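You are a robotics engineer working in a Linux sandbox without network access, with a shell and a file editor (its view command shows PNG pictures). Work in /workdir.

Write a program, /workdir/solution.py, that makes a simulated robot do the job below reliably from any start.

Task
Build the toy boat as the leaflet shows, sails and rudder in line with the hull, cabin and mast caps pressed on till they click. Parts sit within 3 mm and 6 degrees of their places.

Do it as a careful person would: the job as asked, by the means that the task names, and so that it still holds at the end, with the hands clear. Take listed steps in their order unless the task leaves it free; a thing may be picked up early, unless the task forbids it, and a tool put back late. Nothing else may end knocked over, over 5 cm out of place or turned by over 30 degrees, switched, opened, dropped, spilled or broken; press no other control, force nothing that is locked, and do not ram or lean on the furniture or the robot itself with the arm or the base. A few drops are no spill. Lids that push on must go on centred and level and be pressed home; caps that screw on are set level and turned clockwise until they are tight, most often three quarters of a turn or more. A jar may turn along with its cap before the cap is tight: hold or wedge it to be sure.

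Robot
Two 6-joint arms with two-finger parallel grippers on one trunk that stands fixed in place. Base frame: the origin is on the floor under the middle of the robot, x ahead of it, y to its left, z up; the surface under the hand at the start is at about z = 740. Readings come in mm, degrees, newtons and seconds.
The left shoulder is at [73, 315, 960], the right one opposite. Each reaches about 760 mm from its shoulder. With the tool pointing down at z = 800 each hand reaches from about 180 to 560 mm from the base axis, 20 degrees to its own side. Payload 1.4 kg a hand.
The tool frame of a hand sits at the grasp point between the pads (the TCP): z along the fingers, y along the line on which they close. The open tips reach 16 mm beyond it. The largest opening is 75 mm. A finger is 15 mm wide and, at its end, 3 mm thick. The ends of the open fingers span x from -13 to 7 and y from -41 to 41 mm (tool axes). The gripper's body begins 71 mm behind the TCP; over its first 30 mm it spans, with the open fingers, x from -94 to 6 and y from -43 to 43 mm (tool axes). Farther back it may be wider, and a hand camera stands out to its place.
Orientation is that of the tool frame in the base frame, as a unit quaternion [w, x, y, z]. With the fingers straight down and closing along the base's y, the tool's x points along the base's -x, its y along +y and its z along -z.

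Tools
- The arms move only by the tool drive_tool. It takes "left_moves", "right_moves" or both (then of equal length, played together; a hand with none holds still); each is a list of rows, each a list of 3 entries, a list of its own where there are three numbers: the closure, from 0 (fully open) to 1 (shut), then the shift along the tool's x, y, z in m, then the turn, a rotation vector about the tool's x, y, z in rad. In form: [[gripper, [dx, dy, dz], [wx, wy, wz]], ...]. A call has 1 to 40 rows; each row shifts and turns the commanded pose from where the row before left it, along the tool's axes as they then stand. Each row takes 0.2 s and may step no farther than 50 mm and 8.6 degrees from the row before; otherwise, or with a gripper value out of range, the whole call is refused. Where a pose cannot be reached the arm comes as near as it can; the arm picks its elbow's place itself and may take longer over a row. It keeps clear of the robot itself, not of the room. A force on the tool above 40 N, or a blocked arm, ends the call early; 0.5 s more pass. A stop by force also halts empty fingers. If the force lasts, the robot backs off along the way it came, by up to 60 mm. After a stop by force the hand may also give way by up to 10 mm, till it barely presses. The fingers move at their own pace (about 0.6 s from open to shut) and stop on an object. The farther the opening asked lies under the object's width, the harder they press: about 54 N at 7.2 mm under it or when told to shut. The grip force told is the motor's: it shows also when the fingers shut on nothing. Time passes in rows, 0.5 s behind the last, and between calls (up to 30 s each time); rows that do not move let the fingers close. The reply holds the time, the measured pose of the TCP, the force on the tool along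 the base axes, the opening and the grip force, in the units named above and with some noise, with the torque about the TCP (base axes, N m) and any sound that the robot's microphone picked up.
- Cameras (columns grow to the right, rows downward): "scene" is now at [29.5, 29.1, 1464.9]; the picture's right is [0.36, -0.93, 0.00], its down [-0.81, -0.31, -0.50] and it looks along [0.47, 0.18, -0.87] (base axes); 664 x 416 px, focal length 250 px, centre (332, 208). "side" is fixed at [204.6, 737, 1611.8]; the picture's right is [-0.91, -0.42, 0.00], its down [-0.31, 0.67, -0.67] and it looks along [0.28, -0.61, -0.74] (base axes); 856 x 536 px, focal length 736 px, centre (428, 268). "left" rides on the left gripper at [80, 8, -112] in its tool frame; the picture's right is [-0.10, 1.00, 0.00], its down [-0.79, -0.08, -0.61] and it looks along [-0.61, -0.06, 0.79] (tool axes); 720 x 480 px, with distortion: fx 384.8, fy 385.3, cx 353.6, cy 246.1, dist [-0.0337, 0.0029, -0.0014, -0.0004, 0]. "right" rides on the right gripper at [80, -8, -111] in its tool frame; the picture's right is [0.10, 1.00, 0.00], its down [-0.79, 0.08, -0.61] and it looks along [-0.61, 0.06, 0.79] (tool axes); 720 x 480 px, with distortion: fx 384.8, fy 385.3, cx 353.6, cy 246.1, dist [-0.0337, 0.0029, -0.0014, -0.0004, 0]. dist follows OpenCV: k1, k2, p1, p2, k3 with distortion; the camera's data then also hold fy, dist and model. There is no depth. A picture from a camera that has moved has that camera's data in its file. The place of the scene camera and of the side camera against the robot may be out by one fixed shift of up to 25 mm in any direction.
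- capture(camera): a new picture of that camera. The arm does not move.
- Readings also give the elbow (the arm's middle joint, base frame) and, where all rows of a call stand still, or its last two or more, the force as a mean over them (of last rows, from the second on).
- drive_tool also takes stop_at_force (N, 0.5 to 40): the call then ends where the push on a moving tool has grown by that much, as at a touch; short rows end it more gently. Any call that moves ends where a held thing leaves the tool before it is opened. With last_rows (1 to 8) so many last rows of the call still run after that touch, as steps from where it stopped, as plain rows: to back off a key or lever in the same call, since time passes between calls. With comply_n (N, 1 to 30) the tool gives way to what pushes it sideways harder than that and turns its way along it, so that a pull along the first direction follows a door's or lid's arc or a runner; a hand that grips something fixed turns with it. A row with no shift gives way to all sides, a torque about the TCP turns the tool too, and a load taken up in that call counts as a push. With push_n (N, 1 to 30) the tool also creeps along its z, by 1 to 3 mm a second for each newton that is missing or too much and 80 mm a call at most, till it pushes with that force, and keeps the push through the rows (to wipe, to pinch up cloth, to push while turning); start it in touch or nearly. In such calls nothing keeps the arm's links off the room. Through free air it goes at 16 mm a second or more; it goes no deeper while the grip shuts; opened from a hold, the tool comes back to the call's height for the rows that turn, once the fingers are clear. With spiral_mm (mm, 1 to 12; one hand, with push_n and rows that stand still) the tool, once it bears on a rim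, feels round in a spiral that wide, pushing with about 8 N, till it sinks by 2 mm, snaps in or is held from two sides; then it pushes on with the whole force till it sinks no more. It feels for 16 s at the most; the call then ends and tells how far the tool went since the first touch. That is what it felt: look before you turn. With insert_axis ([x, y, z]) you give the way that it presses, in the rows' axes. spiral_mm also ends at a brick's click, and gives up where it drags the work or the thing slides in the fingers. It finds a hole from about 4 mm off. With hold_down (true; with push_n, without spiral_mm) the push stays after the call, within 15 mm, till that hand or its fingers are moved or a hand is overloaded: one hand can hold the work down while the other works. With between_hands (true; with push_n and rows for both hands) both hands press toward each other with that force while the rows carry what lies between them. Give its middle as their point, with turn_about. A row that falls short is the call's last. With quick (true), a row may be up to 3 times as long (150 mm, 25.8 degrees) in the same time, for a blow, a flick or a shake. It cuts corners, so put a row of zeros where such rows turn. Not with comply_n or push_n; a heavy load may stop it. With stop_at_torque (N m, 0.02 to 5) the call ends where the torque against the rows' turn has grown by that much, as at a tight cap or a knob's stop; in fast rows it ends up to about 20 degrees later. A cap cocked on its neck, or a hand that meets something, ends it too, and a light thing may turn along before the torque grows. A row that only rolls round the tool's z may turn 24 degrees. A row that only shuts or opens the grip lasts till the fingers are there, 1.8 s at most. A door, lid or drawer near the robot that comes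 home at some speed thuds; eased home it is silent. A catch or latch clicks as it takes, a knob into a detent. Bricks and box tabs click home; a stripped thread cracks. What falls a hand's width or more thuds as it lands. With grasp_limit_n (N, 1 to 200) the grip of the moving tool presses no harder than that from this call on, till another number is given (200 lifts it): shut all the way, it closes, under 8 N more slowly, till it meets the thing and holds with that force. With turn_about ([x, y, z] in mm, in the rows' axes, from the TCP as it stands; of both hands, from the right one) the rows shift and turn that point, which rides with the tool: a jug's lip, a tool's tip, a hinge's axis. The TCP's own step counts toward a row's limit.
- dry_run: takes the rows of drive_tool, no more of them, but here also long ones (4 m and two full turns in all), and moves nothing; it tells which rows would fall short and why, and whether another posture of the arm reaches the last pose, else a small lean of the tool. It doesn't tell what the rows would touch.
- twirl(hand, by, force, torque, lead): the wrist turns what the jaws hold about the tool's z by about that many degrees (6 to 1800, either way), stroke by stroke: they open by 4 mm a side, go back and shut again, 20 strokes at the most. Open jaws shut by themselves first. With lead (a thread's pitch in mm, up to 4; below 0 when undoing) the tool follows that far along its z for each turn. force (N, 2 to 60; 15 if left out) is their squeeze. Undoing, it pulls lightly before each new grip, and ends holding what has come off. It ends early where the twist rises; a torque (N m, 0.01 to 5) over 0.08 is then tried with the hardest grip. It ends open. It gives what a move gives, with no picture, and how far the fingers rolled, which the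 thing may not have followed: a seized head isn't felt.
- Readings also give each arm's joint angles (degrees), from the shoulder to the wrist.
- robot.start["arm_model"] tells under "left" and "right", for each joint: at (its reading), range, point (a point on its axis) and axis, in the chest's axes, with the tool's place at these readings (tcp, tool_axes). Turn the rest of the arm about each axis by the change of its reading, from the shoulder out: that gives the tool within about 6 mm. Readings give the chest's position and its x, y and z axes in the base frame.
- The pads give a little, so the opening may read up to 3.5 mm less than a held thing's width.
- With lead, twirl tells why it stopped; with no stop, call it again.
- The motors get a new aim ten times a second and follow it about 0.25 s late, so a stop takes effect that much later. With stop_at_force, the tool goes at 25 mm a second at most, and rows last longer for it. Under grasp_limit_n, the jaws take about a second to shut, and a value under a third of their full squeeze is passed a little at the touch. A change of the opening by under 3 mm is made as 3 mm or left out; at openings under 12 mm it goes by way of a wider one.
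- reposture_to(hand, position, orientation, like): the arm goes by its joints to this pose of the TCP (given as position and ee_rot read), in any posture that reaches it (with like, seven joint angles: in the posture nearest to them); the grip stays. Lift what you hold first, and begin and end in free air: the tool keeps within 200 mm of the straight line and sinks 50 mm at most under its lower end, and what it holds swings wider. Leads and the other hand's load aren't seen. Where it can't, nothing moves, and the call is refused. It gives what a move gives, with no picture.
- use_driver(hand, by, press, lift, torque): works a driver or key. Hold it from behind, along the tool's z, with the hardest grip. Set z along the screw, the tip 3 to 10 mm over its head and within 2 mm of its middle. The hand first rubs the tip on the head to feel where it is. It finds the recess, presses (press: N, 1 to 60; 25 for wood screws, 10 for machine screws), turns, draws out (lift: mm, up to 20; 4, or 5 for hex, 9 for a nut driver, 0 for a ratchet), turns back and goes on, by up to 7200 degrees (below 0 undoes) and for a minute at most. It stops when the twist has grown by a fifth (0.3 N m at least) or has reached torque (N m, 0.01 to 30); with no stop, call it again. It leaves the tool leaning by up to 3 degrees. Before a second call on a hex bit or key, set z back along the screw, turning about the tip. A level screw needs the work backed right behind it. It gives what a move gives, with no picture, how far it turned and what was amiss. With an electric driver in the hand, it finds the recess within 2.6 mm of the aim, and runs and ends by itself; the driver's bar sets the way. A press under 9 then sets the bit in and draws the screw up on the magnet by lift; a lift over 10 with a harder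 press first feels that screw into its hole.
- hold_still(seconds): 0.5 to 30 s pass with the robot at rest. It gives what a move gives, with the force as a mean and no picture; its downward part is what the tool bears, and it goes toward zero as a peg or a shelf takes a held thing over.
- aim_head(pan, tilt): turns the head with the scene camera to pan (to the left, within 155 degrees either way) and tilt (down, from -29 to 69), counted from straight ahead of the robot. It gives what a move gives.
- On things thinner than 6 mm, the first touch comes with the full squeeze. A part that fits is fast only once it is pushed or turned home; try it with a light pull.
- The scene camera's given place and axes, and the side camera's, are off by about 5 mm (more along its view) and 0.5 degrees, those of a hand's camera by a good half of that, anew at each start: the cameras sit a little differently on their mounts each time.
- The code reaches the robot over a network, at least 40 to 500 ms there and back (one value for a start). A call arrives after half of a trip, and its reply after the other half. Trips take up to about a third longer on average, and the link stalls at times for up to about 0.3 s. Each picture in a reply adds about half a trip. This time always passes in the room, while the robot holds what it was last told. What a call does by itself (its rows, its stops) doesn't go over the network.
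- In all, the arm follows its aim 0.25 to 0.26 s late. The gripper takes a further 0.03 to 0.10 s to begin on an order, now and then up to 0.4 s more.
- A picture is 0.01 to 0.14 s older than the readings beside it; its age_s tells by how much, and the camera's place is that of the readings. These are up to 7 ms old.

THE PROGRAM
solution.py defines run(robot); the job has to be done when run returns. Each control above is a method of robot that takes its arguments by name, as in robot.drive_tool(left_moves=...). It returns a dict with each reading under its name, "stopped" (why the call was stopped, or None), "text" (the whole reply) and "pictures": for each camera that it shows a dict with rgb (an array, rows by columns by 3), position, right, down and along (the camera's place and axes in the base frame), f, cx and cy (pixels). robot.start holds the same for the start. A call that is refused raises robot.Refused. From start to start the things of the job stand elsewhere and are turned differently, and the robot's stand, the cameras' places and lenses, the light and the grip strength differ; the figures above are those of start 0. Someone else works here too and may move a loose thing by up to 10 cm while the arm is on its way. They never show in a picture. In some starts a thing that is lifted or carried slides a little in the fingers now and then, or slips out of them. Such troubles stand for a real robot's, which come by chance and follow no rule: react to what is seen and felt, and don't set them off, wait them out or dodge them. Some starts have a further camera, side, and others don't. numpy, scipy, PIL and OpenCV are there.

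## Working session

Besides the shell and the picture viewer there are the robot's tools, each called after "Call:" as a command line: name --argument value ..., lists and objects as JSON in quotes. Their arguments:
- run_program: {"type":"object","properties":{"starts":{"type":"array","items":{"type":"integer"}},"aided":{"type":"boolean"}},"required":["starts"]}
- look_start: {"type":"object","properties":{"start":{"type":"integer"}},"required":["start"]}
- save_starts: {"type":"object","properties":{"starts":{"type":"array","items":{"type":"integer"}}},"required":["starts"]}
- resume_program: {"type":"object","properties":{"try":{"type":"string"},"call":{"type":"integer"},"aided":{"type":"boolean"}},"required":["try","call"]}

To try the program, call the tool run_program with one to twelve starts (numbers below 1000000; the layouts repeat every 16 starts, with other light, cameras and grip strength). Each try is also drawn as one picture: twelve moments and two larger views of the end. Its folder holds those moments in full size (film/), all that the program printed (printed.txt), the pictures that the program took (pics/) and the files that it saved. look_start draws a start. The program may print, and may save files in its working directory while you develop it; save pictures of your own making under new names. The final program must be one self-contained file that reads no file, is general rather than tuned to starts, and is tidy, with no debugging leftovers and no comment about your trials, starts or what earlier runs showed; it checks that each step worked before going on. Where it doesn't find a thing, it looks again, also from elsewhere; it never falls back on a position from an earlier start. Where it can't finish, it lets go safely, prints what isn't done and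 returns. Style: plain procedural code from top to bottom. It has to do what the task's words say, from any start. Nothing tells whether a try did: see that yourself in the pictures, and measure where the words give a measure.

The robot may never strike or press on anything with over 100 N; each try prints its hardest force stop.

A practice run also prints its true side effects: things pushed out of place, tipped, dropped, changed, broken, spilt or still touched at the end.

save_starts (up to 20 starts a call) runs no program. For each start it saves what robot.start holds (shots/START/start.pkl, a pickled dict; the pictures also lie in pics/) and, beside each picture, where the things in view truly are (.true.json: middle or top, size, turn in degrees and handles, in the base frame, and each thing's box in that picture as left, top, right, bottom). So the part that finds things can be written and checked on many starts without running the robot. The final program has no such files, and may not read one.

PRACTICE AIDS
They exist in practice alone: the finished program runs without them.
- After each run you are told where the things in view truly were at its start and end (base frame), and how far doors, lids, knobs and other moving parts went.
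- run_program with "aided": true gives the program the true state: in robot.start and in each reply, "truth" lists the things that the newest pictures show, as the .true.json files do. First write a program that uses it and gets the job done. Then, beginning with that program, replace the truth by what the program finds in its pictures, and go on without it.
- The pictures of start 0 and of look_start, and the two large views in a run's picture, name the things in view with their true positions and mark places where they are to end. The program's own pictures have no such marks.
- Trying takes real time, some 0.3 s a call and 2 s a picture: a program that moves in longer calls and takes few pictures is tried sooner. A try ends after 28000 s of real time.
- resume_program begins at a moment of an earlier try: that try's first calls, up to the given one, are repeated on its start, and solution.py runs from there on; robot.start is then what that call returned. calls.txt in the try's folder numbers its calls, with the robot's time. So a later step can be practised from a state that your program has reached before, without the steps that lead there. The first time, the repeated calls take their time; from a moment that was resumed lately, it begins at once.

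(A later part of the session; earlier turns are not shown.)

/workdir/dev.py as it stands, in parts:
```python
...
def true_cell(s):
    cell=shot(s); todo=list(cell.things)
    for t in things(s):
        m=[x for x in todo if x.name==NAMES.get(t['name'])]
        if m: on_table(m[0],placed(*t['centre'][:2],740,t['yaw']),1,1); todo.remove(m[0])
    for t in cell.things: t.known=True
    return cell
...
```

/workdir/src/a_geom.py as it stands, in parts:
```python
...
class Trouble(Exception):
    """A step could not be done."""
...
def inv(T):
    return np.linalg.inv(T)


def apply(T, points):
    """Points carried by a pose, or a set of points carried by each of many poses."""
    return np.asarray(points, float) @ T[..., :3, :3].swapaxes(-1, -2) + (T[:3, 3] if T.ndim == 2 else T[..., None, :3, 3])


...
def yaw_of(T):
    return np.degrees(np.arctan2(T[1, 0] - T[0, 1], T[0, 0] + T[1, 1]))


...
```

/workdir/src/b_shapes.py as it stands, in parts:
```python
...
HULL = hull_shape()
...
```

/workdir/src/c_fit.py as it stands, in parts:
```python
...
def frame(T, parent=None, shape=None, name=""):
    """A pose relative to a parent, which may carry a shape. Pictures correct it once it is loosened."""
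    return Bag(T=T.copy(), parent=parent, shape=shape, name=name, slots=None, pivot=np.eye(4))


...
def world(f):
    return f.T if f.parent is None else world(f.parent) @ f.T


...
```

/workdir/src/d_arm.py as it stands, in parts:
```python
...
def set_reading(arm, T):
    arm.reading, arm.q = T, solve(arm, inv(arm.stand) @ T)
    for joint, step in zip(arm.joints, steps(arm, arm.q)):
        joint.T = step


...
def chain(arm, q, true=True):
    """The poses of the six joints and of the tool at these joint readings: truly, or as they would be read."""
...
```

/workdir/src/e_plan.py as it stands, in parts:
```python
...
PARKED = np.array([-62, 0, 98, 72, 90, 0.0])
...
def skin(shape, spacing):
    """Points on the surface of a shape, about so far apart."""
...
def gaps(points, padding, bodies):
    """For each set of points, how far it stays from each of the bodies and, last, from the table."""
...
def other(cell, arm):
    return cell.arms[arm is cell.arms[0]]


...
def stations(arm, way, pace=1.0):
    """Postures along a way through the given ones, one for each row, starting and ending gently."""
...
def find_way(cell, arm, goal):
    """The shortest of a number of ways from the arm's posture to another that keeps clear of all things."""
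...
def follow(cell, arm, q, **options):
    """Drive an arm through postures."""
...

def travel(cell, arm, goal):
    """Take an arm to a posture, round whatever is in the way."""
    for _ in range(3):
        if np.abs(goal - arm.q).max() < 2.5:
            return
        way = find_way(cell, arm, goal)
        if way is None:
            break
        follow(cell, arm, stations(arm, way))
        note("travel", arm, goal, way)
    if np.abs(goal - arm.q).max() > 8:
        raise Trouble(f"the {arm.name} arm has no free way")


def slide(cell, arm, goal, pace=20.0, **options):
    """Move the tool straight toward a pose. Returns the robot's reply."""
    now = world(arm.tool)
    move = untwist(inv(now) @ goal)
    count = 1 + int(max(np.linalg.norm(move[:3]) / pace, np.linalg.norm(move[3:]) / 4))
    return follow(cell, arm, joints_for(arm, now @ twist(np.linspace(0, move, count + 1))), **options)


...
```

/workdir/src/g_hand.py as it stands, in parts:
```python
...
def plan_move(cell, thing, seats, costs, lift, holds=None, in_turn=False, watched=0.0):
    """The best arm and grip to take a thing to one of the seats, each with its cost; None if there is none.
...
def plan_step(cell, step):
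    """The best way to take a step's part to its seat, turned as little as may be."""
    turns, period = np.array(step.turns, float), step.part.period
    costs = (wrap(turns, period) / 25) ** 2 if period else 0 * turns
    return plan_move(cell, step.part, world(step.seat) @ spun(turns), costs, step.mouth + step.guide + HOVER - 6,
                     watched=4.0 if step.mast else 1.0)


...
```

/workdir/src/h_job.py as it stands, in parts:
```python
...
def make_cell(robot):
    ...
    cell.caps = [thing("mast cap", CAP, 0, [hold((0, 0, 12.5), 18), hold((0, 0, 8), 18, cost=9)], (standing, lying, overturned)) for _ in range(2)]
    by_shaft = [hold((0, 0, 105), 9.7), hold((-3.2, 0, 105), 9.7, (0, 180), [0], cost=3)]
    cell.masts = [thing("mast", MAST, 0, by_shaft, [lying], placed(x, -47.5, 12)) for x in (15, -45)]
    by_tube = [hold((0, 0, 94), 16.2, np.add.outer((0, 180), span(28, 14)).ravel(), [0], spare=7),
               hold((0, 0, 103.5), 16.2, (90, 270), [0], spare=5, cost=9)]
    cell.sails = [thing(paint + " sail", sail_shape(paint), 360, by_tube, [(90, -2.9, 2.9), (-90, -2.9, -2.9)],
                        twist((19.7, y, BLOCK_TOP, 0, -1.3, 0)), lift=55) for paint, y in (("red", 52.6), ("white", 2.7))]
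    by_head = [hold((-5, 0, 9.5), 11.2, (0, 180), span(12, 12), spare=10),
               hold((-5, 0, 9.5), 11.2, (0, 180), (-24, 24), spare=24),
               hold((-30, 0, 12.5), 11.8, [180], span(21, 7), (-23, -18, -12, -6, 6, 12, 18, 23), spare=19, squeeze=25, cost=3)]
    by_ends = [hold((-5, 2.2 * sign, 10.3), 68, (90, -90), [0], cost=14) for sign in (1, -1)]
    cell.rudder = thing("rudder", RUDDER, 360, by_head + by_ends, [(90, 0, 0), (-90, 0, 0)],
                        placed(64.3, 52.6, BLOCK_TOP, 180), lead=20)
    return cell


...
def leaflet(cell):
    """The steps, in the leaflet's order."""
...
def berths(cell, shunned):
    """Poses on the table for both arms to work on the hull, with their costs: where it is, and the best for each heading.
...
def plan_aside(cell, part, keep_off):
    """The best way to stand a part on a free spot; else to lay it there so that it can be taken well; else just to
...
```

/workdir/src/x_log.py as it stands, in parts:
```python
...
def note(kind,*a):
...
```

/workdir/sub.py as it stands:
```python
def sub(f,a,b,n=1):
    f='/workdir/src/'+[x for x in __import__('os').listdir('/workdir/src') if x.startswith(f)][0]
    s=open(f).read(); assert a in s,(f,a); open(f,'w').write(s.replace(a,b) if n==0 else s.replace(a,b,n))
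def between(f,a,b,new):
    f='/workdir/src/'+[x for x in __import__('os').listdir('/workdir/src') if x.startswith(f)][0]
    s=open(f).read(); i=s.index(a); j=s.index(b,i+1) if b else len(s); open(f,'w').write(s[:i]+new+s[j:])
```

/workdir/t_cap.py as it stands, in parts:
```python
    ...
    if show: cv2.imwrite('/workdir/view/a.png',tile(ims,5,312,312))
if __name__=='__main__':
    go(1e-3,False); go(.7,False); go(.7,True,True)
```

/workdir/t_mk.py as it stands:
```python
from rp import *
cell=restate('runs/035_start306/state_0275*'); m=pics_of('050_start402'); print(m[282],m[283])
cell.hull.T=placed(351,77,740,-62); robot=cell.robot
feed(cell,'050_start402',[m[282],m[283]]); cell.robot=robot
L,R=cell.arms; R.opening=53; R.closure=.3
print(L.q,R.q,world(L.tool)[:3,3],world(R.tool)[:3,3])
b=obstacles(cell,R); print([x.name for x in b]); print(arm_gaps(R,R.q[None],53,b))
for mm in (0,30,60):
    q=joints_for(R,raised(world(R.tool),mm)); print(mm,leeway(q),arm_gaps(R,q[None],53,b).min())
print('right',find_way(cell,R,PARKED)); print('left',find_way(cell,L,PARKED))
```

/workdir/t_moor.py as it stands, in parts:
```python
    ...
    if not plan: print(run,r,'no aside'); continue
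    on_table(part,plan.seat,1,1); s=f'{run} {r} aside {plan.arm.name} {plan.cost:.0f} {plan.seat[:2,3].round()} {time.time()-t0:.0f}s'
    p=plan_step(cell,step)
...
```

```bash
cd /workdir && export OPENBLAS_NUM_THREADS=1 && cat > t_plan.py <<'E'
from dev import *
def desc(p):
    if p is None: return 'NONE'
    z=p.grip[:3,2]; return f"{p.arm.name[0].upper()}{np.degrees(np.arccos(-z[2])):.0f}/{p.cost:.1f}"+(f"r{np.degrees(np.arcsin(p.tool[2,1])):.0f}" if abs(p.tool[2,1])>.05 else '')
def simulate(cell,price):
    t0=time.time(); out=[]; cell.steps=leaflet(cell); cell.rudder.holds[1].cost=price
    for a in cell.arms: set_reading(a,chain(a,PARKED,False)[-1])
    for k in range(3):
        T,cost=berths(cell,()); p=plan_move(cell,cell.hull,T[1:],cost[1:],50)
        if cost[0]<=cost[1:].min()+2*(k>0) or p is None or cost[0]<p.cost: out.append(f'stay {cost[0]:.1f}/{cost[1:].min():.1f}'); break
        b=frame(p.seat,None,HULL); out.append(f"{b.T[:2,3].round()} {yaw_of(b.T):.0f} "+desc(p))
        for t in [t for t in [cell.cabin,cell.ring,cell.ballast]+cell.caps if gaps(apply(world(t),skin(t.shape,10))[None],0,[b])[0,0]<28]:
            p=plan_aside(cell,t,[frame(b.T,None,HULL)]); out.append('away '+t.name+' '+desc(p))
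            if p: t.T=p.seat
        cell.hull.T=b.T
    for st in cell.steps:
        p=plan_step(cell,st); s=st.part.name.split()[-1][:4]+' '+desc(p)+(f"t{yaw_of(inv(world(st.seat))@p.seat):.0f}" if p and st.part.period==360 else '')
        if st.part is cell.rudder and p: s+=f' WAY{[w is p.way for w in cell.rudder.holds].index(True)} sw{yaw_of(p.tool@inv(p.grip)):.0f}'
        out.append(s)
        st.part.parent,st.part.T=st.seat.parent,st.seat.T
    return f'{time.time()-t0:.0f}s '+' | '.join(out)
if __name__=='__main__':
    for s in map(int,sys.argv[2:]): print(s,simulate(true_cell(s),float(sys.argv[1])),flush=True)
E
ls shots | tr '\n' ' '; (timeout 550 python t_plan.py 0 $(seq 0 15) > /tmp/p0.txt 2>&1 &) ; timeout 550 python t_plan.py 8 $(seq 0 15) > /tmp/p8.txt 2>&1; sleep 5; cut -c1-330 /tmp/p0.txt; echo; cut -c1-330 /tmp/p8.txt
```

```text
0 1 10 11 12 13 14 15 16 17 18 19 2 20 21 22 23 24 25 26 27 28 29 3 30 31 33 4 49 5 6 65 7 8 81 9 0 3s [310.  60.] -105 L20/6.9 | stay 4.3/5.8 | ball R10/1.6 | cabi R20/1.4 | rudd L0/4.4t0 WAY1 sw-24 | ring L36/4.9 | mast L20/0.6 | mast L20/0.6 | sail L28/2.2t15 | sail L28/2.4t15 | cap L28/0.9 | cap L42/1.6
1 3s [310.  60.] -90 L20/5.0 | stay 2.5/3.9 | ball R42/4.0 | cabi L52/3.7 | rudd L0/3.5t0 WAY0 sw0 | ring R10/3.2 | mast L28/0.6 | mast L20/0.6 | sail L28/1.9t15 | sail L28/1.8t15 | cap R28/0.9 | cap R42/1.5
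2 3s [350.  80.] -60 R42/8.3 | stay 3.7/5.2 | ball L10/1.6 | cabi R20/1.7 | rudd L0/4.9t-24 WAY0 sw0 | ring R0/3.2 | mast L28/0.6 | mast L20/0.6 | sail L28/16.3t-30 | sail L28/12.8t-75 | cap R28/0.8 | cap R28/0.9
3 2s [310.  40.] -105 L20/6.5 | stay 3.1/4.6 | ball R10/1.7 | cabi L36/2.7 | rudd L0/4.4t0 WAY1 sw24 | ring R10/2.2 | mast L28/0.7 | mast L20/0.6 | sail L28/10.9t-60 | sail L28/5.8t-30 | cap R20/0.8 | cap R28/1.1
4 3s [310.  60.] -90 L28/14.9 | away ballast R20/1.6 | stay 11.1/12.5 | ball R10/1.8 | cabi R20/1.6 | rudd L10/11.7r18t0 WAY2 sw-14 | ring R20/3.6 | mast L28/0.7 | mast L20/0.6 | sail L28/1.9t15 | sail L28/1.7t15 | cap R20/0.8 | cap R28/1.2
5 3s [310.   0.] -75 R20/6.6 | stay 4.3/5.8 | ball R10/2.1 | cabi R10/1.9 | rudd L0/4.8t-24 WAY0 sw-0 | ring R28/4.0 | mast L28/0.7 | mast L20/0.6 | sail L28/1.8t-0 | sail L28/1.5t-0 | cap R28/0.8 | cap L47/2.1
6 3s [310.  40.] -75 R10/11.1 | away ballast R20/2.4 | stay 2.7/4.2 | ball R10/2.0 | cabi R20/1.9 | rudd L0/4.6t-24 WAY0 sw-0 | ring R0/3.3 | mast L20/0.6 | mast L20/0.6 | sail L28/1.9t-0 | sail L20/1.8t-0 | cap R28/0.8 | cap R28/1.2
7 3s [310.  40.] -90 R20/4.8 | stay 2.4/3.9 | ball L20/2.1 | cabi R36/2.4 | rudd L0/3.8t0 WAY0 sw-0 | ring R28/3.8 | mast L28/0.6 | mast L20/0.6 | sail L20/3.7t15 | sail L20/2.3t15 | cap R20/0.9 | cap R36/1.6
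8 3s [310.  20.] -105 R60/13.2 | stay 7.1/8.5 | ball R20/1.9 | cabi R10/1.4 | rudd L10/7.5r12t0 WAY2 sw-7 | ring L10/2.2 | mast L28/0.8 | mast L20/0.6 | sail L28/2.1t15 | sail L28/2.1t15 | cap R20/0.8 | cap L20/0.9
9 4s [310.   0.] -75 R28/9.8 | away mast cap R20/2.9 | stay 4.2/5.7 | ball L10/1.6 | cabi R20/1.9 | rudd L28/4.8t-0 WAY1 sw24 | ring R0/3.1 | mast L20/0.7 | mast L20/0.6 | sail L28/1.7t-0 | sail L28/1.5t-0 | cap L47/2.0 | cap R20/0.9
10 3s [310.  60.] -90 L20/6.1 | stay 3.2/4.6 | ball L20/2.3 | cabi L52/3.5 | rudd L0/4.2t0 WAY1 sw-24 | ring L28/4.4 | mast L28/0.6 | mast L20/0.6 | sail L28/1.8t15 | sail L28/1.7t15 | cap L20/0.9 | cap L20/0.8
11 3s [310.  40.] -90 L20/7.4 | stay 5.3/6.8 | ball L10/1.9 | cabi R28/2.3 | rudd L0/7.3r6t0 WAY2 sw-21 | ring L20/2.9 | mast L28/0.6 | mast L20/0.6 | sail L42/4.7t0 | sail L28/1.8t15 | cap L28/0.8 | cap L20/0.9
12 4s [310.   0.] -75 L36/10.0 | away ballast R20/1.9 | stay 4.7/4.8 | ball R10/2.1 | cabi R28/2.2 | rudd L28/4.5t-0 WAY1 sw24 | ring L0/1.9 | mast L28/0.7 | mast L20/0.6 | sail L28/16.1t-45 | sail L20/2.1t-0 | cap R20/0.8 | cap L20/0.9
13 4s [310.  40.] -105 L20/4.9 | stay 2.2/3.7 | ball L28/2.9 | cabi R20/1.4 | rudd L0/3.3t0 WAY0 sw0 | ring R20/3.1 | mast L20/0.7 | mast L20/0.6 | sail L28/2.2t15 | sail L28/2.3t15 | cap R20/0.8 | cap R28/1.2
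14 3s [330.   0.] -120 L28/5.5 | stay 2.9/4.4 | ball R10/1.5 | cabi R20/1.5 | rudd L0/3.3t0 WAY0 sw0 | ring R42/5.3 | mast L20/1.0 | mast L20/0.6 | sail L28/3.0t15 | sail L28/3.1t15 | cap R20/0.8 | cap R28/0.8
15 3s [310.  60.] -90 R36/6.0 | stay 2.6/4.1 | ball R28/2.6 | cabi R20/1.8 | rudd L0/3.6t0 WAY0 sw-0 | ring R10/3.1 | mast L28/0.6 | mast L20/0.6 | sail L28/2.1t15 | sail L28/1.8t15 | cap R28/0.9 | cap L28/1.0

0 3s [310.  60.] -105 L20/8.6 | stay 6.0/7.5 | ball R10/1.6 | cabi R20/1.4 | rudd L10/5.7r6t0 WAY2 sw-0 | ring L36/4.9 | mast L20/0.6 | mast L20/0.6 | sail L28/2.2t15 | sail L28/2.4t15 | cap L28/0.9 | cap L42/1.6
1 3s [310.  60.] -90 L20/5.0 | stay 2.5/3.9 | ball R42/4.0 | cabi L52/3.7 | rudd L0/3.5t0 WAY0 sw0 | ring R10/3.2 | mast L28/0.6 | mast L20/0.6 | sail L28/1.9t15 | sail L28/1.8t15 | cap R28/0.9 | cap R42/1.5
2 2s [350.  80.] -60 R42/8.3 | stay 3.7/5.2 | ball L10/1.6 | cabi R20/1.7 | rudd L0/4.9t-24 WAY0 sw0 | ring R0/3.2 | mast L28/0.6 | mast L20/0.6 | sail L28/16.3t-30 | sail L28/12.8t-75 | cap R28/0.8 | cap R28/0.9
3 3s [310.  40.] -105 L20/7.0 | stay 3.6/5.1 | ball R10/1.7 | cabi L36/2.7 | rudd L28/5.0t0 WAY0 sw0 | ring R10/2.2 | mast L28/0.7 | mast L20/0.6 | sail L28/10.9t-60 | sail L28/5.8t-30 | cap R20/0.8 | cap R28/1.1
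4 3s [310.  60.] -90 L28/14.9 | away ballast R20/1.6 | stay 11.1/12.5 | ball R10/1.8 | cabi R20/1.6 | rudd L10/11.7r18t0 WAY2 sw-14 | ring R20/3.6 | mast L28/0.7 | mast L20/0.6 | sail L28/1.9t15 | sail L28/1.7t15 | cap R20/0.8 | cap R28/1.2
5 3s [310.   0.] -75 R20/6.6 | stay 4.3/5.8 | ball R10/2.1 | cabi R10/1.9 | rudd L0/4.8t-24 WAY0 sw-0 | ring R28/4.0 | mast L28/0.7 | mast L20/0.6 | sail L28/1.8t-0 | sail L28/1.5t-0 | cap R28/0.8 | cap L47/2.1
6 3s [330. -20.] -120 R28/11.3 | away ballast R20/2.4 | stay 3.9/4.6 | ball R10/1.5 | cabi R20/1.2 | rudd L0/3.5t0 WAY0 sw-0 | ring R10/2.0 | mast L28/1.1 | mast L20/0.6 | sail L28/3.6t15 | sail L28/3.3t15 | cap R20/0.8 | cap R28/0.8
7 3s [310.  20.] -105 R20/4.9 | stay 2.7/4.2 | ball L20/2.4 | cabi R36/2.2 | rudd L0/3.6t0 WAY0 sw-0 | ring R28/3.5 | mast L28/0.8 | mast L20/0.6 | sail L20/4.3t15 | sail L20/3.0t15 | cap R20/0.8 | cap R36/1.3
8 3s [310.  20.] -105 R60/13.2 | stay 7.1/8.5 | ball R20/1.9 | cabi R10/1.4 | rudd L10/7.5r12t0 WAY2 sw-7 | ring L10/2.2 | mast L28/0.8 | mast L20/0.6 | sail L28/2.1t15 | sail L28/2.1t15 | cap R20/0.8 | cap L20/0.9
9 3s [310.   0.] -75 R28/9.9 | away mast cap R20/2.9 | stay 4.3/5.8 | ball L10/1.6 | cabi R20/1.9 | rudd L0/4.8t-24 WAY0 sw-0 | ring R0/3.1 | mast L20/0.7 | mast L20/0.6 | sail L28/1.7t-0 | sail L28/1.5t-0 | cap L47/2.0 | cap R20/0.9
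10 3s [310.  60.] -90 L20/6.8 | stay 3.9/5.3 | ball L20/2.3 | cabi L52/3.5 | rudd L0/4.9t0 WAY0 sw-12 | ring L28/4.4 | mast L28/0.6 | mast L20/0.6 | sail L28/1.8t15 | sail L28/1.7t15 | cap L20/0.9 | cap L20/0.8
11 3s [310.  40.] -105 L20/8.8 | stay 6.7/8.2 | ball R20/1.9 | cabi R28/2.1 | rudd L0/7.3r6t0 WAY2 sw-21 | ring L20/2.9 | mast L28/0.7 | mast L20/0.6 | sail L42/5.2t15 | sail L28/2.5t15 | cap L20/0.9 | cap L20/0.9
12 4s [310.   0.] -75 L36/10.3 | away ballast R20/1.9 | stay 5.0/5.2 | ball R10/2.1 | cabi R28/2.2 | rudd L28/4.8t-0 WAY0 sw-0 | ring L0/1.9 | mast L28/0.7 | mast L20/0.6 | sail L28/16.1t-45 | sail L20/2.1t-0 | cap R20/0.8 | cap L20/0.9
13 3s [310.  40.] -105 L20/4.9 | stay 2.2/3.7 | ball L28/2.9 | cabi R20/1.4 | rudd L0/3.3t0 WAY0 sw0 | ring R20/3.1 | mast L20/0.7 | mast L20/0.6 | sail L28/2.2t15 | sail L28/2.3t15 | cap R20/0.8 | cap R28/1.2
14 3s [330.   0.] -120 L28/5.5 | stay 2.9/4.4 | ball R10/1.5 | cabi R20/1.5 | rudd L0/3.3t0 WAY0 sw0 | ring R42/5.3 | mast L20/1.0 | mast L20/0.6 | sail L28/3.0t15 | sail L28/3.1t15 | cap R20/0.8 | cap R28/0.8
15 3s [310.  60.] -90 R36/6.0 | stay 2.6/4.1 | ball R28/2.6 | cabi R20/1.8 | rudd L0/3.6t0 WAY0 sw-0 | ring R10/3.1 | mast L28/0.6 | mast L20/0.6 | sail L28/2.1t15 | sail L28/1.8t15 | cap R28/0.9 | cap L28/1.0
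```

```bash
cd /workdir && export OPENBLAS_NUM_THREADS=1 && python - <<'E'
from sub import *
sub('h_','(0, 180), (-24, 24), spare=24),','(0, 180), (-24, 24), spare=24, cost=8),')
between('e_','def travel(','def slide(','''def travel(cell, arm, goal):
    """Take an arm to a posture, round whatever is in the way. If it is hemmed in, the other arm makes room first."""
    for _ in range(3):
        distance = np.abs(goal - arm.q).max()
        if distance < 2.5:
            return
        mover, way = arm, find_way(cell, arm, goal)
        if way is None and distance > 8 and not other(cell, arm).held:
            mover = other(cell, arm)
            way = find_way(cell, mover, PARKED)
        if way is None:
            break
        follow(cell, mover, stations(mover, way))
        note("travel", mover, goal, way)
    if np.abs(goal - arm.q).max() > 8:
        raise Trouble(f"the {arm.name} arm has no free way")


''')
E
cat > t_mk2.py <<'E'
exec(open('t_mk.py').read())
set_reading(L,chain(L,PARKED,False)[-1])
print('after left parked: right',find_way(cell,R,PARKED))
E
python t_mk2.py; cat src/d_arm.py
```

```text
319_right 320_left
[ -4.92  21.48  94.66  66.19  55.15 -97.93] [ 56.33  61.18  42.71  75.24  90.19 102.19] [420.8  272.34 915.44] [311.42 149.11 845.31]
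['room', 'hull', 'rigging block', 'ballast', 'cabin', 'life ring', 'mast cap', 'mast cap', 'mast', 'mast', 'red sail', 'white sail', 'rudder', 'finger', 'finger', 'palm', 'limb', 'limb', 'limb', 'limb']
[[17.83 32.29 99.   99.   49.29 35.87 99.   99.   99.   99.   99.   99.   33.   85.   22.49 12.63 99.   99.   85.   32.86 88.52]]
0 6.758930346251532 12.634906287929539
30 -0.9214613504277622 10.641586471611916
60 -16.61315604613027 11.874825594333629
right None
left [[ -4.92  21.48  94.66  66.19  55.15 -97.93]
 [-62.     0.    98.    72.    90.     0.  ]]
after left parked: right [[ 56.33  61.18  42.71  75.24  90.19 102.19]
 [-62.     0.    98.    72.    90.     0.  ]]
# ---------------------------------------------------------------- the arms

LOW, HIGH = np.array([-145, -38, 30, -82, 12, -114.0]), np.array([160, 110, 168, 82, 168, 114.0])
LINKS = np.array([(0, 0, 0), (20, 0, 0), (0, 0, 264), (245, 0, 60), (0, 0, -74), (0, 0, 0)], float)
ZERO = np.array([0, 0, 90, 90, 90, 0.0])
DOWN = np.diag([-1.0, 1.0, -1.0])
FLANGE = pose(DOWN @ (44, 0, 166.3), DOWN)
STIFFNESS = np.array([8, 8, 6, 0.24, 0.24, 0.24])  # N m for each degree
WIDE = 75.0


def make_arm(robot, name, side):
    """An arm as a chain of frames, with one for each error that lies between its readings and the truth."""
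    arm = Bag(name=name, side=side, closure=0.0, held=None, joints=[], slacks=[], balance=130.0,
              axes=np.array([(0, 0, -side), (0, 1, 0), (0, 1, 0), (0, 1, 0), (side, 0, 0), (0, 0, side)], float),
              stand=pose(np.round(robot.start["chest position"], -1) + (60, side * 300, 0)))
    arm.base = link = loosen(frame(arm.stand), 8, 0.7)
    for axis, spread in zip(arm.axes, (1, 1.5, 1.5, 3, 3, 3)):
        arm.joints.append(frame(pose(), link))
        link = loosen(frame(pose(), arm.joints[-1]), 0, np.abs(axis) * spread)
        arm.slacks.append(link)
    arm.tool = loosen(frame(FLANGE, link), 0.8, 0.15)
    arm.fingers = [frame(pose(), arm.tool, finger_shape(sign, sign == side), "finger") for sign in (1, -1)]
    arm.hand = arm.fingers + [frame(pose(), arm.tool, PALM, "palm")]
    arm.limbs = [frame(pose(), parent, shape, "limb") for parent, shape in
                 ((arm.tool, CAMERA), (arm.slacks[3], WRIST), (arm.slacks[2], FOREARM), (arm.slacks[1], UPPER_ARM))]
    take_readings(arm, robot.start)
    camera = camera_pose(robot.start["pictures"][name])
    arm.mount = pose((80, side * 7.9, -111.5), (inv(arm.reading) @ camera)[:3, :3])
    arm.skew = pose((arm.reading @ arm.mount - camera)[:3, 3])
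    arm.eye = loosen(frame(arm.mount, arm.tool), 2.5, 0.2)
    return arm


def camera_pose(picture):
    axes = np.stack([picture["right"], picture["down"], picture["along"]], 1)
    return pose(picture["position"], Rotation.from_matrix(axes).as_matrix())


def take_readings(arm, reply):
    w, x, y, z = reply[arm.name + "_ee_rot"]
    set_reading(arm, pose(reply[arm.name + "_position"], Rotation.from_quat([x, y, z, w]).as_matrix()))
    arm.opening, arm.force = reply[arm.name + "_opening"], np.array(reply[arm.name + "_contact_force"])
    for finger, sign in zip(arm.fingers, (1, -1)):
        finger.T = pose((0, sign * arm.opening / 2, 0))


def set_reading(arm, T):
    arm.reading, arm.q = T, solve(arm, inv(arm.stand) @ T)
    for joint, step in zip(arm.joints, steps(arm, arm.q)):
        joint.T = step


def steps(arm, q):
    return pose(LINKS, rot((q - ZERO)[..., None] * arm.axes))


def chain(arm, q, true=True):
    """The poses of the six joints and of the tool at these joint readings: truly, or as they would be read."""
    T, poses, step = arm.base.T if true else arm.stand, [], steps(arm, q)
    for i, slack in enumerate(arm.slacks):
        T = T @ step[..., i, :, :] @ (slack.T if true else pose())
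        poses.append(T)
    return np.stack(poses + [T @ (arm.tool.T if true else FLANGE)], -3)


def solve(arm, T):
    """Joint angles for tool poses against the arm's stand; beyond its reach the elbow comes out straight."""
    mirror = np.diag([1.0, -arm.side, 1.0, 1.0])
    T = mirror @ T @ inv(FLANGE) @ mirror
    first = np.arctan2(T[..., 1, 3], T[..., 0, 3])
    R = rot(np.degrees(first)[..., None] * -UP) @ T[..., :3, :3]
    lean = np.arctan2(R[..., 0, 2], R[..., 2, 2])
    x, z = np.hypot(T[..., 0, 3], T[..., 1, 3]) + 74 * np.sin(lean) - 20, T[..., 2, 3] + 74 * np.cos(lean)
    upper, fore = 264, np.hypot(245, 60)
    bend = np.arccos(np.clip((x * x + z * z - upper ** 2 - fore ** 2) / (2 * upper * fore), -1, 1))
    second = np.arctan2(x, z) - np.arctan2(fore * np.sin(bend), upper + fore * np.cos(bend))
    third = bend + np.arctan2(60, 245)
    return np.degrees(np.stack([first, second, third, lean + np.pi - second - third,
                                np.arccos(np.clip(-R[..., 1, 2], -1, 1)), -np.arctan2(R[..., 1, 0], R[..., 1, 1])], -1))


def joints_for(arm, T):
    """The joint readings at which the tool truly has these poses."""
    slack = np.array([rotvec(f.T) @ axis for f, axis in zip(arm.slacks, arm.axes)])
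    return solve(arm, inv(arm.base.T) @ T @ inv(arm.tool.T) @ FLANGE) - slack


def leeway(q):
    """By how many degrees the tightest joint stays inside its range, or the wrist off the first joint's axis."""
    upper, fore, hand = np.moveaxis(np.radians(np.cumsum(q[..., 1:4], -1)), -1, 0)
    radius = 20 + 264 * np.sin(upper) + 245 * np.sin(fore) - 60 * np.cos(fore) + 74 * np.sin(hand)
    return np.minimum(np.minimum(q - LOW, HIGH - q).min(-1), (radius - 70) / 4)


def softness(arm, point):
    """By how many degrees each joint gives way for each newton with which the hand presses down on a point."""
    poses = chain(arm, arm.q)[:6]
    axes = (poses[:, :3, :3] @ arm.axes[..., None])[..., 0]
    return np.cross(point - poses[:, :3, 3], axes)[:, 2] / 1000 / STIFFNESS


def aimed(p, heading, pitch=0.0):
    """A tool pose: the fingers point down, leaning by pitch toward the heading, and close across it."""
    R = rot(np.multiply.outer(heading, UP)) @ rot(np.multiply.outer(pitch, (0, -1.0, 0))) @ DOWN
    return pose(p, R)


def rows_through(arm, poses):
    """Rows that take the tool from the first of these poses through the others."""
    moves = untwist(inv(poses[:-1]) @ poses[1:])
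    return [[arm.closure, (d[:3] / 1000).tolist(), np.radians(d[3:]).tolist()] for d in moves]


def still(arm, count):
    return [[arm.closure, [0, 0, 0], [0, 0, 0]]] * count


def apart(A, B):
    """How far two poses differ, in mm, with a degree counted as 2 mm."""
    return np.linalg.norm(untwist(inv(A) @ B) * (1, 1, 1, 2, 2, 2), axis=-1)


def shake(arm, moved):
    """The play in the joints settles anew with every move."""
    share = np.exp(-moved / 80) * (0.85 if moved > 0.7 else 0.99)
    arm.tool.T = FLANGE @ twist(share * untwist(inv(FLANGE) @ arm.tool.T))
    fade(arm.tool, share)
    stir(arm.tool, 0.8 * np.sqrt(1 - share ** 2), 0.15 * np.sqrt(1 - share ** 2))


def listen(cell, reply):
    """Note that the snap-on part that is nearest to a hand has clicked home or popped off."""
    for sound in re.findall(r"\b(snap|click|pop)\b", reply["text"]):
        tools = np.array([world(arm.tool)[:3, 3] for arm in cell.arms])
        part = min([cell.cabin] + cell.caps, key=lambda p: np.linalg.norm(tools - world(p)[:3, 3], axis=1).min())
        part.fast = sound != "pop"


def drive(cell, moves, **options):
    """Play rows on one or both arms and take in the readings."""
    count = max(len(rows) for rows in moves.values())
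    for first in range(0, count, 40):
        reply = cell.robot.drive_tool(**{arm.name + "_moves": (rows + still(arm, count - len(rows)))[first:first + 40]
                                         for arm, rows in moves.items()}, **options)
        for arm in cell.arms:
            before = arm.reading
            take_readings(arm, reply)
            shake(arm, apart(before, arm.reading))
        listen(cell, reply)
        if reply["stopped"]:
            break
    return reply
```

```bash
cd /workdir && python final.py && cp solution.py old/final_2.py && rm -rf old/src_final2 && cp -r src old/src_final2 && diff old/final_1.py solution.py
```

```text
unused top: set()
1990 lines; longest 147 False
838c838
<     """Take an arm to a posture, round whatever is in the way."""
---
>     """Take an arm to a posture, round whatever is in the way. If it is hemmed in, the other arm makes room first."""
840c840,841
<         if np.abs(goal - arm.q).max() < 2.5:
---
>         distance = np.abs(goal - arm.q).max()
>         if distance < 2.5:
842c843,846
<         way = find_way(cell, arm, goal)
---
>         mover, way = arm, find_way(cell, arm, goal)
>         if way is None and distance > 8 and not other(cell, arm).held:
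>             mover = other(cell, arm)
>             way = find_way(cell, mover, PARKED)
845c849
<         follow(cell, arm, stations(arm, way))
---
>         follow(cell, mover, stations(mover, way))
1718c1722
<                hold((-5, 0, 9.5), 11.2, (0, 180), (-24, 24), spare=24),
---
>                hold((-5, 0, 9.5), 11.2, (0, 180), (-24, 24), spare=24, cost=8),
```

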